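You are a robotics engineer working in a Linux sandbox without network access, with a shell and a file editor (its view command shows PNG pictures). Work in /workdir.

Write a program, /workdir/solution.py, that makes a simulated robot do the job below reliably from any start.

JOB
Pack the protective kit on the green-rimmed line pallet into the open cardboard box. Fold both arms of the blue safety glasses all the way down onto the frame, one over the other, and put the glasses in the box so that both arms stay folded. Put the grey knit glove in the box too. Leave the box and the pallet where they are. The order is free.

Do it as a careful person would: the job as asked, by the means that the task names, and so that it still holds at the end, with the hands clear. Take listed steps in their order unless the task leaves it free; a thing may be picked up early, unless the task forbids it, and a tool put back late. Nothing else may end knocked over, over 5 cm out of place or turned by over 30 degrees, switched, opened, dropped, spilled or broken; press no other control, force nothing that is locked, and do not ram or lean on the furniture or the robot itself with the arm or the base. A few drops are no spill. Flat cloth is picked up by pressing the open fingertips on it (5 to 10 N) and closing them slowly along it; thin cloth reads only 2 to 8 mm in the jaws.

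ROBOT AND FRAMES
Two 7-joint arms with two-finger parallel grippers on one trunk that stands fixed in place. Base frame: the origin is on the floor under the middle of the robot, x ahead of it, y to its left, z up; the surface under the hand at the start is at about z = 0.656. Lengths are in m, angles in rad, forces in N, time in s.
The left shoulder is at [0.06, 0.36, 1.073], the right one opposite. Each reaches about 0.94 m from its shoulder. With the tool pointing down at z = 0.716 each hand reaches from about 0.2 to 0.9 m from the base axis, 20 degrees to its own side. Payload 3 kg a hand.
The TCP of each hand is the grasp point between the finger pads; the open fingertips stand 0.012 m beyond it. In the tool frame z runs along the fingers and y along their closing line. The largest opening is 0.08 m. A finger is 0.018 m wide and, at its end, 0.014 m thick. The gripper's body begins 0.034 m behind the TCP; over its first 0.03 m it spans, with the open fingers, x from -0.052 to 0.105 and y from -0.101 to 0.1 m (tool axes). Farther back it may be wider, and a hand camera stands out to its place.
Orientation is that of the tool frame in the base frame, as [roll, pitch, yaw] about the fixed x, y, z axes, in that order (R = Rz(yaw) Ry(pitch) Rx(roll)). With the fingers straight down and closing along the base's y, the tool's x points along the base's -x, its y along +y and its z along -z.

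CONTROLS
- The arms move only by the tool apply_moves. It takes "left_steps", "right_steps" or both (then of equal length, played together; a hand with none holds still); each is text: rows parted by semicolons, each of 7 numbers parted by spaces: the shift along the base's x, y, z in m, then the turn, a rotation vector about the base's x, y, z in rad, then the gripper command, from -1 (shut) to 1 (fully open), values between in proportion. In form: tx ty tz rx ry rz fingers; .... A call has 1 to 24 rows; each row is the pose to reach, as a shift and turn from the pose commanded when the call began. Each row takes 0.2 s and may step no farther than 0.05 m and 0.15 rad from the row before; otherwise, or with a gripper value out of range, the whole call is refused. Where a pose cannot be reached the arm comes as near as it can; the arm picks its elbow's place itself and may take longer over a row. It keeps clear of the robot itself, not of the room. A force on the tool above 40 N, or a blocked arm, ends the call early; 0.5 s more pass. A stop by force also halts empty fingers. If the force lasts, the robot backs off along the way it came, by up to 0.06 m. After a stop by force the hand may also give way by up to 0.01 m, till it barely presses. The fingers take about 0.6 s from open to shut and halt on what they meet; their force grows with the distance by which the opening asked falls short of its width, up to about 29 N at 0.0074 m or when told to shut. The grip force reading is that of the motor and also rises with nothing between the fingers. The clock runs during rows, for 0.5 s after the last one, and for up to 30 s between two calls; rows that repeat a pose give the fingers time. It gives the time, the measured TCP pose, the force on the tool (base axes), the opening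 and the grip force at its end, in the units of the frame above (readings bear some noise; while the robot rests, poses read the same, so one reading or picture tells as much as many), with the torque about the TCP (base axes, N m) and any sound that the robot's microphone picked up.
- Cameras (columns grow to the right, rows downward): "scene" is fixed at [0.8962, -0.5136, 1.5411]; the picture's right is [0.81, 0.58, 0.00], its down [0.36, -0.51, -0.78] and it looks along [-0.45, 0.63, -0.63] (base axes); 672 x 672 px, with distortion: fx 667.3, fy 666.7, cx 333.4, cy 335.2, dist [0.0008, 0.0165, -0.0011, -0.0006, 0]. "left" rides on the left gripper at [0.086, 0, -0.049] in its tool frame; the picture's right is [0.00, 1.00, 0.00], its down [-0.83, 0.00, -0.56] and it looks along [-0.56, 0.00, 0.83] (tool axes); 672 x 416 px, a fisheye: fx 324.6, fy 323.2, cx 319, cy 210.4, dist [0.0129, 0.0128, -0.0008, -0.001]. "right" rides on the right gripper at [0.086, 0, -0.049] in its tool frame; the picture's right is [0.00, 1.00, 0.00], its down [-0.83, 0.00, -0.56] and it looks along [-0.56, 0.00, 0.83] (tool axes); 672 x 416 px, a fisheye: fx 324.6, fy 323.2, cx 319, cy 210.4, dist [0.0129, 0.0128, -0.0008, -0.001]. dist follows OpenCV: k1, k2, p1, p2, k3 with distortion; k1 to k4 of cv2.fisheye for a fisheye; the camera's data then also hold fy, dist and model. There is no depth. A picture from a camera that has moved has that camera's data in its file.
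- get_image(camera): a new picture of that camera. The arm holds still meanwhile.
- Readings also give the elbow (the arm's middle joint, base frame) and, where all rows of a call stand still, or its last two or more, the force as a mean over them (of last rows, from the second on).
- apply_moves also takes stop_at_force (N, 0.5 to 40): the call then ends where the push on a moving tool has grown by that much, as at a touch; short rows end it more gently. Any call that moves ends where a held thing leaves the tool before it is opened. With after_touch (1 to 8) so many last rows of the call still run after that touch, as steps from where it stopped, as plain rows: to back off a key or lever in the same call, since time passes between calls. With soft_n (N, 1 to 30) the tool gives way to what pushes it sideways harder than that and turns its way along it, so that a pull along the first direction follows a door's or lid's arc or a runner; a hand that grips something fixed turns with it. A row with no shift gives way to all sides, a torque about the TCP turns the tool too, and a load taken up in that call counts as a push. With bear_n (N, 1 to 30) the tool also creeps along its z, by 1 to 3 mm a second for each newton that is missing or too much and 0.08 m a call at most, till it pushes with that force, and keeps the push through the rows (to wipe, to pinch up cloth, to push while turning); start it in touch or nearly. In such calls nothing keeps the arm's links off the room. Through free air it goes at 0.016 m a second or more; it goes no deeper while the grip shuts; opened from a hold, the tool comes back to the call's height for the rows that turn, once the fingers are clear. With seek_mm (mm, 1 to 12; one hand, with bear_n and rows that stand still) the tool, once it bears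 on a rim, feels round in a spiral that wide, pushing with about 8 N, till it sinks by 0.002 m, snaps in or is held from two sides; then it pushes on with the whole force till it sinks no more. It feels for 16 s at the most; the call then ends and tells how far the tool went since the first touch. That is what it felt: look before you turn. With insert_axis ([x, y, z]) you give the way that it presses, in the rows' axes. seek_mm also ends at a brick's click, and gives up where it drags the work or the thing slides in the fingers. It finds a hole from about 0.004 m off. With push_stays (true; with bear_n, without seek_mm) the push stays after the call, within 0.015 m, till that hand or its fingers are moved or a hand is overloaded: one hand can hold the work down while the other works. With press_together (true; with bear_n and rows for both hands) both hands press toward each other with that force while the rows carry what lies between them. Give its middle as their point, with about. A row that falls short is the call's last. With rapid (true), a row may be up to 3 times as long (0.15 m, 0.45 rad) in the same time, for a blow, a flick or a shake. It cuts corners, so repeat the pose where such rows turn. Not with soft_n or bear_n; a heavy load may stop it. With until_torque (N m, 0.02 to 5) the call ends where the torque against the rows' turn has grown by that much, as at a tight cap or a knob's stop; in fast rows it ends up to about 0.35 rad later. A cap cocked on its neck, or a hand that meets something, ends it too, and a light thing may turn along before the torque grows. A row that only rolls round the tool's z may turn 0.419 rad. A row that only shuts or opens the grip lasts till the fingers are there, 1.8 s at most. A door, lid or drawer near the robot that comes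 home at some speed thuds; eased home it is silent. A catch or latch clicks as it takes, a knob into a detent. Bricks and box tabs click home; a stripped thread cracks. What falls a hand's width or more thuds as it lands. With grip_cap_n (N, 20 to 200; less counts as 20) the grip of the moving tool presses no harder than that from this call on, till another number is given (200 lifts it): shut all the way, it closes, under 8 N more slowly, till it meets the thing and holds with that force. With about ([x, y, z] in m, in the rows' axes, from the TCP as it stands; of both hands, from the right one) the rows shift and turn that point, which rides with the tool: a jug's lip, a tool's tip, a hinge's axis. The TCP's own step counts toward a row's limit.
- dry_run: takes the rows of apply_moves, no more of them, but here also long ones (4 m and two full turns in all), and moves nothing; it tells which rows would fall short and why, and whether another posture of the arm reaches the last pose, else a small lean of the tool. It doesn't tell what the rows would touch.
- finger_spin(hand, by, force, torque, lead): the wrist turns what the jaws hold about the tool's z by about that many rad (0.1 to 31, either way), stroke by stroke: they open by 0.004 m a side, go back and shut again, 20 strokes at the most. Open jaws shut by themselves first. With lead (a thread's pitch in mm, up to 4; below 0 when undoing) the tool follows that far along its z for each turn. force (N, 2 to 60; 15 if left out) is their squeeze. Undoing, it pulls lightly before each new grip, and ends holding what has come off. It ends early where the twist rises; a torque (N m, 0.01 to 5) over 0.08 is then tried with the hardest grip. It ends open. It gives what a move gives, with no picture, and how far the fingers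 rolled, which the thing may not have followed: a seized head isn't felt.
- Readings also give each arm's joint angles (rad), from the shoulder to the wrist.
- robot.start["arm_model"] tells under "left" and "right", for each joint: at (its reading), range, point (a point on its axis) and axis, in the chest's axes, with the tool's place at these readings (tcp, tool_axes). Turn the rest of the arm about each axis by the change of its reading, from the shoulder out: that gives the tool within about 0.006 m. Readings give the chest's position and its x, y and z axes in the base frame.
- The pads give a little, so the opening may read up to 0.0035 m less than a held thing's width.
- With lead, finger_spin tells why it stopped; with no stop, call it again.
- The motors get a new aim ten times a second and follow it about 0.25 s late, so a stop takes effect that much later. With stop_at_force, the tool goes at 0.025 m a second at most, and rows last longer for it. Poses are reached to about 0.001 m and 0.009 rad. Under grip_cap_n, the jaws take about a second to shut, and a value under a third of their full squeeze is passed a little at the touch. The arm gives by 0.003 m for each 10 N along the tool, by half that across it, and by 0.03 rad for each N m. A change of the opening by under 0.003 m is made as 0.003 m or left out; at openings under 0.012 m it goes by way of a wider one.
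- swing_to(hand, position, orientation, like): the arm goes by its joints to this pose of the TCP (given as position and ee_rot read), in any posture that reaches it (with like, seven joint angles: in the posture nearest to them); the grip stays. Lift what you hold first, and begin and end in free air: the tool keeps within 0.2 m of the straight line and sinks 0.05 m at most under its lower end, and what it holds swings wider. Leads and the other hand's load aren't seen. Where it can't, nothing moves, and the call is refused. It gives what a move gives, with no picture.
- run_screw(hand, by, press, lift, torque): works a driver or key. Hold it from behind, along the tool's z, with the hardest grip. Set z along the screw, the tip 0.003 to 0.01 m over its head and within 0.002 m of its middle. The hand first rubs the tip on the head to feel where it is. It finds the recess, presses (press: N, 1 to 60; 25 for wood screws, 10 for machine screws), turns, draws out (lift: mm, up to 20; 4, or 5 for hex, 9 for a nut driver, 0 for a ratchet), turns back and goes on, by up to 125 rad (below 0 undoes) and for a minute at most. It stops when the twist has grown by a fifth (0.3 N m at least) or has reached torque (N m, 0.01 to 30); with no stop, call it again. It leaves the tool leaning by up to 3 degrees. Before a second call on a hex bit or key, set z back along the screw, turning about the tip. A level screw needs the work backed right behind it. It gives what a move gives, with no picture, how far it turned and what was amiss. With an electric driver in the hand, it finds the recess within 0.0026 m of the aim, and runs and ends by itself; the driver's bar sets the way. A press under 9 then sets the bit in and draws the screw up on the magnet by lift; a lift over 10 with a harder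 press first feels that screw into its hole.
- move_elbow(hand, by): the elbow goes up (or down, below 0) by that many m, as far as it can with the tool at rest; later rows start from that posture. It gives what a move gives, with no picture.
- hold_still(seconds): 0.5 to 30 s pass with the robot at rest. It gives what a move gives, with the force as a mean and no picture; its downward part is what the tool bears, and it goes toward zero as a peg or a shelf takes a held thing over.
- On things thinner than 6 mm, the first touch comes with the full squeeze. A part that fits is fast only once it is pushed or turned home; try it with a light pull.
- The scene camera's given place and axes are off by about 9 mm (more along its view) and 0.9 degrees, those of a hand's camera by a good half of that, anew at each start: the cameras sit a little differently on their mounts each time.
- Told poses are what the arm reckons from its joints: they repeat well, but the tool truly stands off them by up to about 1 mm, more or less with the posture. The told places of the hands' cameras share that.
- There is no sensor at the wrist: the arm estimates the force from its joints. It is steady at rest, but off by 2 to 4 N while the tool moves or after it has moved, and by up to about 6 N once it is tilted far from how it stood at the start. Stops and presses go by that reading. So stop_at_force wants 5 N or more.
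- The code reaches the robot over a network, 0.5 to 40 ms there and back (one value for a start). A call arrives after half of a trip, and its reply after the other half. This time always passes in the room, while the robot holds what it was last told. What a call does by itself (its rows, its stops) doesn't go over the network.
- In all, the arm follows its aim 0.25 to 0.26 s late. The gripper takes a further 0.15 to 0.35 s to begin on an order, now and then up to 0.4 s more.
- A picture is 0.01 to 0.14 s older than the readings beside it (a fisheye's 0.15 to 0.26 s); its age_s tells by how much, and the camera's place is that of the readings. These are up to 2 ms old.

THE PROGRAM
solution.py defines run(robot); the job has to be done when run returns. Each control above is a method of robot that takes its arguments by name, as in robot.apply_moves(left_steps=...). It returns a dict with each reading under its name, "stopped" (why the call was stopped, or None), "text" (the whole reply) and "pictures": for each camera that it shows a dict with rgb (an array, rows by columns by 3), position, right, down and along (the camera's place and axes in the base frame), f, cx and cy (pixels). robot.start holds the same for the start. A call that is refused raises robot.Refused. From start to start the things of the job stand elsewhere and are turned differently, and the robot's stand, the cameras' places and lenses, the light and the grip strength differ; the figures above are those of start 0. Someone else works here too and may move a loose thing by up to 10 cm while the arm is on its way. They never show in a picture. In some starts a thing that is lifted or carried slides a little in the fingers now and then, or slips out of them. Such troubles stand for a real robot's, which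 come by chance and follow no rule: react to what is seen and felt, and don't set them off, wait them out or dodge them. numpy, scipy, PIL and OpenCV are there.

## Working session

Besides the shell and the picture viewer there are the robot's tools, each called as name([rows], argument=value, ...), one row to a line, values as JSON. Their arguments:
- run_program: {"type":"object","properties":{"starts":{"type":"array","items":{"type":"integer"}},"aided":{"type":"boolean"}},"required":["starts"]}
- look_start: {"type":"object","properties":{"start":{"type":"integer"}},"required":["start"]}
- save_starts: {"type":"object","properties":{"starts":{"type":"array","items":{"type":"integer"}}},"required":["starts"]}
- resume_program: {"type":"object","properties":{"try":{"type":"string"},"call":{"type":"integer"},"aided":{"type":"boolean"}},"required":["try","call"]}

Start 0 reads:
clock: 0.0
left_position: [0.6245, 0.1419, 1.2395]
left_ee_rot: [-3.142, -0.002, 3.141]
left_wrist_force: [0.0, 0.0, 0.0]
left_ft_torque: [0.0, 0.0, 0.0]
left_gripper_width: 0.08
left_finger_force: 0.0
left_joint angles: [0.264, 0.161, 0.119, 1.431, -0.017, 1.552, 0.38]
left_elbow: [0.184, 0.3159, 1.3718]
right_position: [0.4516, -0.2561, 1.2161]
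right_ee_rot: [-3.142, 0.0, -3.14]
right_wrist_force: [0.0, 0.0, 0.0]
right_ft_torque: [0.0, 0.0, 0.0]
right_gripper_width: 0.08
right_finger_force: 0.0
right_joint angles: [0.113, -0.489, 0.113, 2.185, 0.054, 1.442, 0.206]
right_elbow: [-0.0169, -0.3591, 1.3901]
chest position: [0.0, -0.0001, 1.073]
chest axes: [[1.0, 0.0, 0.0], [0.0, 1.0, 0.0], [0.0, 0.0, 1.0]]
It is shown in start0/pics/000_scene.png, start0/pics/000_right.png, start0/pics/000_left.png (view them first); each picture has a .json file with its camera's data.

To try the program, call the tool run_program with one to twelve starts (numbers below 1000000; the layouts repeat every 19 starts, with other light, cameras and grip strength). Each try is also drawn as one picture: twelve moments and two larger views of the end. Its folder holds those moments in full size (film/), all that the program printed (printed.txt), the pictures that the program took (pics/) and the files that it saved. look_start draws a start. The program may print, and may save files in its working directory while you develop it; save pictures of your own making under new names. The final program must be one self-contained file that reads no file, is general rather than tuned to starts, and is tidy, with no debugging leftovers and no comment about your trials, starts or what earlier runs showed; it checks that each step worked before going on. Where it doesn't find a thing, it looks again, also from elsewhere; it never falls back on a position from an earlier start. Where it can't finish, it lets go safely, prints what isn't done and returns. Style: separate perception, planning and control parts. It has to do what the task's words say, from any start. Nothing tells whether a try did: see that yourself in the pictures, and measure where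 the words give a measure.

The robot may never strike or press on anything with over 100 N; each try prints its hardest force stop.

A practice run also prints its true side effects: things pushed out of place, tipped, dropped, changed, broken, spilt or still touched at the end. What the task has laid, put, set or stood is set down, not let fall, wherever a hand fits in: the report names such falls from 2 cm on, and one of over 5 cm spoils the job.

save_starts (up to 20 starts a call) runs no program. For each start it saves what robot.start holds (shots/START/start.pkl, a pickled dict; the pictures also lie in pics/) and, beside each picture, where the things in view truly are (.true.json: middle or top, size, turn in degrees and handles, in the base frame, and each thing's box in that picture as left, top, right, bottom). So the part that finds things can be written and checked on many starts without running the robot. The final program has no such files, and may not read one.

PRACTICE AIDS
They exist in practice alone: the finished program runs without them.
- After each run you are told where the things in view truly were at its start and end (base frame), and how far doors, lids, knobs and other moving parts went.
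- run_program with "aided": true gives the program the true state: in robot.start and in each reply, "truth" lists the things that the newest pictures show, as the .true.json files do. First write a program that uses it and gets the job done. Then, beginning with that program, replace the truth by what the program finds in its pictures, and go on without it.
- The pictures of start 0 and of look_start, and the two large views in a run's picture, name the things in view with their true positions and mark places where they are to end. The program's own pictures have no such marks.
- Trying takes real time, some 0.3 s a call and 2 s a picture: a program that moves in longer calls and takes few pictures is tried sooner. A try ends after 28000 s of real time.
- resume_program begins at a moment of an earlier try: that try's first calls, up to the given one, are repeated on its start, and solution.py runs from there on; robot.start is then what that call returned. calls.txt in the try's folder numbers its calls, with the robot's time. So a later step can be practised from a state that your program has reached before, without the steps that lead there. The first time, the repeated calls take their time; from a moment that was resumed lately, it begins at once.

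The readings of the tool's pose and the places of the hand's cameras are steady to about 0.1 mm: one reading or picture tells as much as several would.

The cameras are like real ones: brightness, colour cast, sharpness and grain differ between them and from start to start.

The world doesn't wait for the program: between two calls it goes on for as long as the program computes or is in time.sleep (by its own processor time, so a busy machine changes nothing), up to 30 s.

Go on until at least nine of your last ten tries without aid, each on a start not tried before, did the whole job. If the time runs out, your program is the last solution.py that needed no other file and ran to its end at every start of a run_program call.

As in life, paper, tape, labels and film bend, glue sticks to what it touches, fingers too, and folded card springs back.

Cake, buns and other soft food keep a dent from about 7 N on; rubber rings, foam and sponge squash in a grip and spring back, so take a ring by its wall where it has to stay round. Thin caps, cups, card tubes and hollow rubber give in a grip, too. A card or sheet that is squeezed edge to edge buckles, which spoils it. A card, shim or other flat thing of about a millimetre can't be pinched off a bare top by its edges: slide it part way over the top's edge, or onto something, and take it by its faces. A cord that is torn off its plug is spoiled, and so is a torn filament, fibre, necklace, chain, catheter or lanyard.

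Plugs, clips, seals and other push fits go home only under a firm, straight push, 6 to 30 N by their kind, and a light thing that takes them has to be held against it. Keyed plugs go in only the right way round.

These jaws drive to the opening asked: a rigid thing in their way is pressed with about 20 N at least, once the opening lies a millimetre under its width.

```bash
cd /workdir; ls -laR . | head -50; cat start0/pics/*.json; nproc; free -g; python3 -c "import sys,cv2,numpy,scipy;print(sys.version,cv2.__version__,numpy.__version__,scipy.__version__)"; pip list 2>/dev/null
```

```text
.:
total 16
drwxr-xr-x  4 agent agent 4096 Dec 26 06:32 .
drwxr-xr-x 22 root  root  4096 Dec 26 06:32 ..
drwxr-xr-x  2 agent agent 4096 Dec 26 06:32 pics
drwxr-xr-x  3 agent agent 4096 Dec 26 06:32 start0

./pics:
total 8
drwxr-xr-x 2 agent agent 4096 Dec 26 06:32 .
drwxr-xr-x 4 agent agent 4096 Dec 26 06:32 ..

./start0:
total 12
drwxr-xr-x 3 agent agent 4096 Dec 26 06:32 .
drwxr-xr-x 4 agent agent 4096 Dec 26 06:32 ..
drwxr-xr-x 2 agent agent 4096 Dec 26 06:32 pics

./start0/pics:
total 1356
drwxr-xr-x 2 agent agent   4096 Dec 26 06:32 .
drwxr-xr-x 3 agent agent   4096 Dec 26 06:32 ..
-rw-r--r-- 1 agent agent    265 Jan  1  1970 000_left.json
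-rw-r--r-- 1 agent agent 348027 Jan  1  1970 000_left.png
-rw-r--r-- 1 agent agent    273 Jan  1  1970 000_right.json
-rw-r--r-- 1 agent agent 413157 Jan  1  1970 000_right.png
-rw-r--r-- 1 agent agent    277 Jan  1  1970 000_scene.json
-rw-r--r-- 1 agent agent 605504 Jan  1  1970 000_scene.png
{"position": [0.539, 0.1408, 1.289], "right": [0.0007, 1.0, 0.0005], "down": [0.8279, -0.0009, 0.561], "along": [0.561, -0.0, -0.8279], "f": 324.6, "cx": 319.0, "cy": 210.4, "fy": 323.2, "dist": [0.0129, 0.0128, -0.0008, -0.001], "model": "fisheye", "age_s": 0.231}{"position": [0.3654, -0.2565, 1.2651], "right": [-0.0005, 1.0, 0.0012], "down": [0.8272, -0.0002, 0.5618], "along": [0.5618, 0.0012, -0.8272], "f": 324.6, "cx": 319.0, "cy": 210.4, "fy": 323.2, "dist": [0.0129, 0.0128, -0.0008, -0.001], "model": "fisheye", "age_s": 0.195}{"position": [0.8962, -0.5136, 1.5411], "right": [0.8141, 0.5807, 0.0], "down": [0.3642, -0.5106, -0.7789], "along": [-0.4523, 0.6341, -0.6272], "f": 667.3, "cx": 333.4, "cy": 335.2, "fy": 666.7, "dist": [0.0008, 0.0165, -0.0011, -0.0006, 0], "model": "radial", "age_s": 0.074}2
               total        used        free      shared  buff/cache   available
Mem:               3           0           3           0           0           3
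Swap:              0           0           0
3.13.15 (main, Aug  5 2026, 12:25:43) [GCC 15.3.0] 4.12.0 2.3.5 1.16.1
```

View /workdir/start0/pics/000_scene.png

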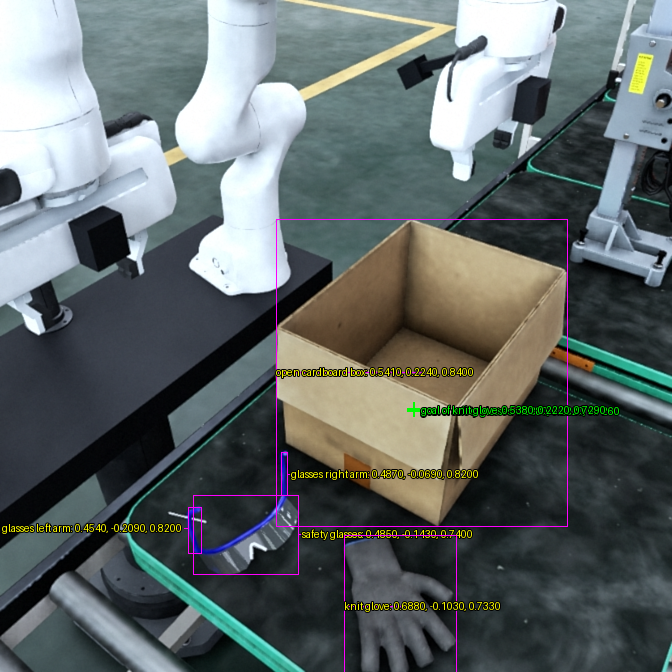

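View /workdir/start0/pics/000_right.png

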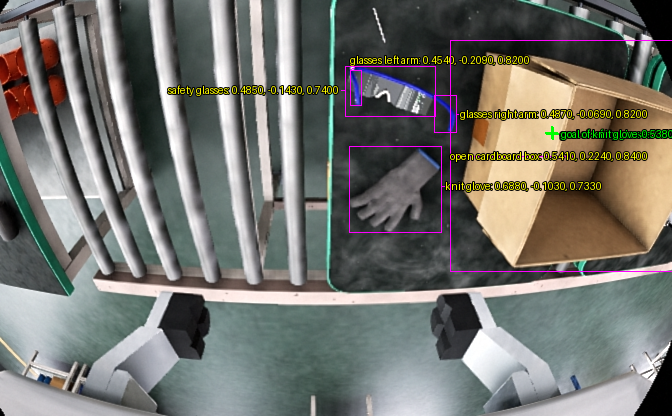

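View /workdir/start0/pics/000_left.png

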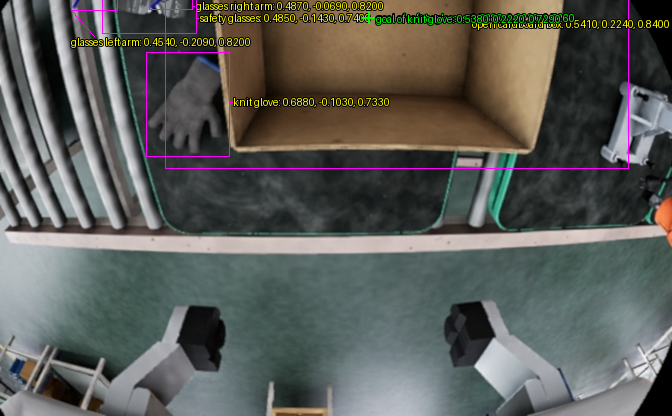

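save_starts(starts=[0,1,2,3,4,5,6,7,8,9,10,11,12,13,14,15,16,17,18])

```text
shots/0: start.pkl, pics/000_scene.true.json, pics/000_right.true.json, pics/000_left.true.json
shots/1: start.pkl, pics/000_scene.true.json, pics/000_right.true.json, pics/000_left.true.json
shots/2: start.pkl, pics/000_scene.true.json, pics/000_right.true.json, pics/000_left.true.json
shots/3: start.pkl, pics/000_scene.true.json, pics/000_right.true.json, pics/000_left.true.json
shots/4: start.pkl, pics/000_scene.true.json, pics/000_right.true.json, pics/000_left.true.json
shots/5: start.pkl, pics/000_scene.true.json, pics/000_right.true.json, pics/000_left.true.json
shots/6: start.pkl, pics/000_scene.true.json, pics/000_right.true.json, pics/000_left.true.json
shots/7: start.pkl, pics/000_scene.true.json, pics/000_right.true.json, pics/000_left.true.json
shots/8: start.pkl, pics/000_scene.true.json, pics/000_right.true.json, pics/000_left.true.json
shots/9: start.pkl, pics/000_scene.true.json, pics/000_right.true.json, pics/000_left.true.json
shots/10: start.pkl, pics/000_scene.true.json, pics/000_right.true.json, pics/000_left.true.json
shots/11: start.pkl, pics/000_scene.true.json, pics/000_right.true.json, pics/000_left.true.json
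shots/12: start.pkl, pics/000_scene.true.json, pics/000_right.true.json, pics/000_left.true.json
shots/13: start.pkl, pics/000_scene.true.json, pics/000_right.true.json, pics/000_left.true.json
shots/14: start.pkl, pics/000_scene.true.json, pics/000_right.true.json, pics/000_left.true.json
shots/15: start.pkl, pics/000_scene.true.json, pics/000_right.true.json, pics/000_left.true.json
shots/16: start.pkl, pics/000_scene.true.json, pics/000_right.true.json, pics/000_left.true.json
shots/17: start.pkl, pics/000_scene.true.json, pics/000_right.true.json, pics/000_left.true.json
shots/18: start.pkl, pics/000_scene.true.json, pics/000_right.true.json, pics/000_left.true.json
```

```bash
cd /workdir; ls -R shots/0; cat shots/0/pics/000_scene.true.json; echo; cat shots/0/pics/000_right.true.json; echo; python3 -c "
import pickle
d=pickle.load(open('shots/0/start.pkl','rb'))
for k,v in d.items():
    if k=='pictures':
        for c,p in v.items(): print(c,{a:(b if a!='rgb' else b.shape) for a,b in p.items()})
    else: print(k,repr(v))
"
```

```text
shots/0:
pics
start.pkl

shots/0/pics:
000_left.json
000_left.png
000_left.true.json
000_right.json
000_right.png
000_right.true.json
000_scene.json
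000_scene.png
000_scene.true.json
{"time_s": 0.0, "things": [{"name": "glasses left arm", "centre": [0.454, -0.209, 0.82], "moves": "turns", "axis": [-0.96, 0.29, 0.0], "pivot": [0.45, -0.208, 0.761], "now": 0.0, "shut_open": [0.0, 88.0], "box": [188, 507, 201, 553]}, {"name": "glasses right arm", "centre": [0.487, -0.069, 0.82], "moves": "turns", "axis": [0.96, -0.29, 0.0], "pivot": [0.484, -0.067, 0.761], "now": 0.0, "shut_open": [0.0, 88.0], "box": [281, 452, 287, 495]}, {"name": "safety glasses", "centre": [0.485, -0.143, 0.74], "size": [0.144, 0.045, 0.04], "yaw": 73.0, "tilt": 0, "foot_top_z": [0.72, 0.76], "box": [193, 495, 298, 574]}, {"name": "open carton", "top": [0.538, 0.222, 0.726], "size": [0.361, 0.271], "yaw": 91.0}, {"name": "knit glove", "centre": [0.688, -0.103, 0.733], "corners": [[0.631, -0.027, 0.735], [0.594, -0.068, 0.731], [0.706, -0.196, 0.728], [0.781, -0.106, 0.736]], "top_z": 0.749, "box": [344, 535, 456, 675]}, {"name": "open cardboard box", "centre": [0.541, 0.224, 0.84], "size": [0.408, 0.317, 0.24], "yaw": 91.0, "tilt": 0, "foot_top_z": [0.72, 0.96], "box": [276, 219, 567, 526]}]}
{"time_s": 0.0, "things": [{"name": "glasses left arm", "centre": [0.454, -0.209, 0.82], "moves": "turns", "axis": [-0.96, 0.29, 0.0], "pivot": [0.45, -0.208, 0.761], "now": 0.0, "shut_open": [0.0, 88.0], "box": [350, 70, 361, 105]}, {"name": "glasses right arm", "centre": [0.487, -0.069, 0.82], "moves": "turns", "axis": [0.96, -0.29, 0.0], "pivot": [0.484, -0.067, 0.761], "now": 0.0, "shut_open": [0.0, 88.0], "box": [434, 95, 456, 132]}, {"name": "safety glasses", "centre": [0.485, -0.143, 0.74], "size": [0.144, 0.045, 0.04], "yaw": 73.0, "tilt": 0, "foot_top_z": [0.72, 0.76], "box": [345, 66, 435, 116]}, {"name": "open carton", "top": [0.538, 0.222, 0.726], "size":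 [0.361, 0.271], "yaw": 91.0}, {"name": "knit glove", "centre": [0.688, -0.103, 0.733], "corners": [[0.631, -0.027, 0.735], [0.594, -0.068, 0.731], [0.706, -0.196, 0.728], [0.781, -0.106, 0.736]], "top_z": 0.749, "box": [349, 146, 441, 232]}, {"name": "open cardboard box", "centre": [0.541, 0.224, 0.84], "size": [0.408, 0.317, 0.24], "yaw": 91.0, "tilt": 0, "foot_top_z": [0.72, 0.96], "box": [450, 40, 698, 271]}]}
stopped None
text 'clock: 0.0\nleft_position: [0.6245, 0.1419, 1.2395]\nleft_ee_rot: [-3.142, -0.002, 3.141]\nleft_wrist_force: [0.0, 0.0, 0.0]\nleft_ft_torque: [0.0, 0.0, 0.0]\nleft_gripper_width: 0.08\nleft_finger_force: 0.0\nleft_joint angles: [0.264, 0.161, 0.119, 1.431, -0.017, 1.552, 0.38]\nleft_elbow: [0.184, 0.3159, 1.3718]\nright_position: [0.4516, -0.2561, 1.2161]\nright_ee_rot: [-3.142, 0.0, -3.14]\nright_wrist_force: [0.0, 0.0, 0.0]\nright_ft_torque: [0.0, 0.0, 0.0]\nright_gripper_width: 0.08\nright_finger_force: 0.0\nright_joint angles: [0.113, -0.489, 0.113, 2.185, 0.054, 1.442, 0.206]\nright_elbow: [-0.0169, -0.3591, 1.3901]\nchest position: [0.0, -0.0001, 1.073]\nchest axes: [[1.0, 0.0, 0.0], [0.0, 1.0, 0.0], [0.0, 0.0, 1.0]]'
clock 0.0
left_position [0.6245, 0.1419, 1.2395]
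left_ee_rot [-3.142, -0.002, 3.141]
left_wrist_force [0.0, 0.0, 0.0]
left_ft_torque [0.0, 0.0, 0.0]
left_gripper_width 0.08
left_finger_force 0.0
left_joint angles [0.264, 0.161, 0.119, 1.431, -0.017, 1.552, 0.38]
left_elbow [0.184, 0.3159, 1.3718]
right_position [0.4516, -0.2561, 1.2161]
right_ee_rot [-3.142, 0.0, -3.14]
right_wrist_force [0.0, 0.0, 0.0]
right_ft_torque [0.0, 0.0, 0.0]
right_gripper_width 0.08
right_finger_force 0.0
right_joint angles [0.113, -0.489, 0.113, 2.185, 0.054, 1.442, 0.206]
right_elbow [-0.0169, -0.3591, 1.3901]
chest position [0.0, -0.0001, 1.073]
chest axes [[1.0, 0.0, 0.0], [0.0, 1.0, 0.0], [0.0, 0.0, 1.0]]
scene {'position': array([ 0.8962, -0.5136,  1.5411]), 'right': array([0.8141, 0.5807, 0.    ]), 'down': array([ 0.3642, -0.5106, -0.7789]), 'along': array([-0.4523,  0.6341, -0.6272]), 'f': 667.3, 'cx': 333.4, 'cy': 335.2, 'fy': 666.7, 'dist': array([ 0.0008,  0.0165, -0.0011, -0.0006,  0.    ]), 'model': 'radial', 'age_s': 0.074, 'rgb': (672, 672, 3)}
right {'position': array([ 0.3654, -0.2565,  1.2651]), 'right': array([-5.0e-04,  1.0e+00,  1.2e-03]), 'down': array([ 8.272e-01, -2.000e-04,  5.618e-01]), 'along': array([ 0.5618,  0.0012, -0.8272]), 'f': 324.6, 'cx': 319.0, 'cy': 210.4, 'fy': 323.2, 'dist': array([ 0.0129,  0.0128, -0.0008, -0.001 ]), 'model': 'fisheye', 'age_s': 0.195, 'rgb': (416, 672, 3)}
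left {'position': array([0.539 , 0.1408, 1.289 ]), 'right': array([7.e-04, 1.e+00, 5.e-04]), 'down': array([ 0.8279, -0.0009,  0.561 ]), 'along': array([ 0.561 , -0.    , -0.8279]), 'f': 324.6, 'cx': 319.0, 'cy': 210.4, 'fy': 323.2, 'dist': array([ 0.0129,  0.0128, -0.0008, -0.001 ]), 'model': 'fisheye', 'age_s': 0.231, 'rgb': (416, 672, 3)}
arm_model {'left': {'at': [0.26372, 0.16109, 0.11816, 1.43082, -0.01815, 1.55177, 0.38031], 'range': [[-2.86234, 2.86234], [-1.72788, 1.72788], [-2.86234, 2.86234], [0.10472, 3.03687], [-2.86234, 2.86234], [-0.57596, 3.12414], [-3.64774, 2.07694]], 'point': [[0.06, 0.36, 0.0], [0.06, 0.36, 0.0], [0.109, 0.3468, 0.3119], [0.1845, 0.3163, 0.2988], [0.543, 0.1745, 0.3735], [0.543, 0.1745, 0.3735], [0.6246, 0.1418, 0.2664]], 'axis': [[0.0, 0.0, -1.0], [0.2606, 0.9654, 0.0], [-0.1549, 0.0418, -0.987], [0.3712, 0.9284, -0.0189], [-0.9282, 0.3715, 0.02], [0.3716, 0.9284, -0.0007], [0.0012, 0.0003, 1.0]], 'slides': [False, False, False, False, False, False, False], 'tcp': [0.6245, 0.1417, 0.1664], 'tool_axes': [[-1.0, 0.0003, 0.0012], [0.0003, 1.0, -0.0003], [-0.0012, -0.0003, -1.0]]}, 'right': {'at': [0.11362, -0.48904, 0.11397, 2.18568, 0.05428, 1.44251, 0.20647], 'range': [[-2.86234, 2.86234], [-1.72788, 1.72788], [-2.86234, 2.86234], [0.10472, 3.03687], [-2.86234, 2.86234], [-0.57596, 3.12414], [-3.64774, 2.07694]], 'point': [[0.06, -0.36, 0.0], [0.06, -0.36, 0.0], [-0.0875, -0.3768, 0.279], [-0.0167, -0.3593, 0.3175], [0.3654, -0.2744, 0.35], [0.3654, -0.2744, 0.35], [0.4515, -0.2562, 0.243]], 'axis': [[0.0, 0.0, 1.0], [-0.1134, 0.9935, 0.0], [-0.4667, -0.0533, 0.8828], [-0.2124, 0.9757, -0.0534], [0.9705, 0.2043, -0.1281], [-0.2059, 0.9786, 0.0005], [-0.0002, 0.0005, -1.0]], 'slides': [False, False, False, False, False, False, False],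 'tcp': [0.4515, -0.2561, 0.143], 'tool_axes': [[-1.0, -0.001, 0.0002], [-0.001, 1.0, 0.0005], [-0.0002, 0.0005, -1.0]]}}
```

```bash
cd /workdir; mkdir -p tmp; python3 -c "
import pickle,numpy as np,cv2
ims=[]
for s in range(19):
    d=pickle.load(open(f'shots/{s}/start.pkl','rb'))
    im=d['pictures']['scene']['rgb'][:,:,::-1].copy()
    im=cv2.resize(im,(448,448),interpolation=cv2.INTER_AREA)
    cv2.putText(im,str(s),(5,25),0,0.8,(0,255,255),2)
    ims.append(im)
ims.append(ims[0]*0)
cv2.imwrite('tmp/a.png',np.vstack([np.hstack(ims[i*4:i*4+4]) for i in range(3)]))
cv2.imwrite('tmp/b.png',np.vstack([np.hstack(ims[i*4:i*4+4]) for i in range(3,5)]))
"
```

```text
(no output)
```

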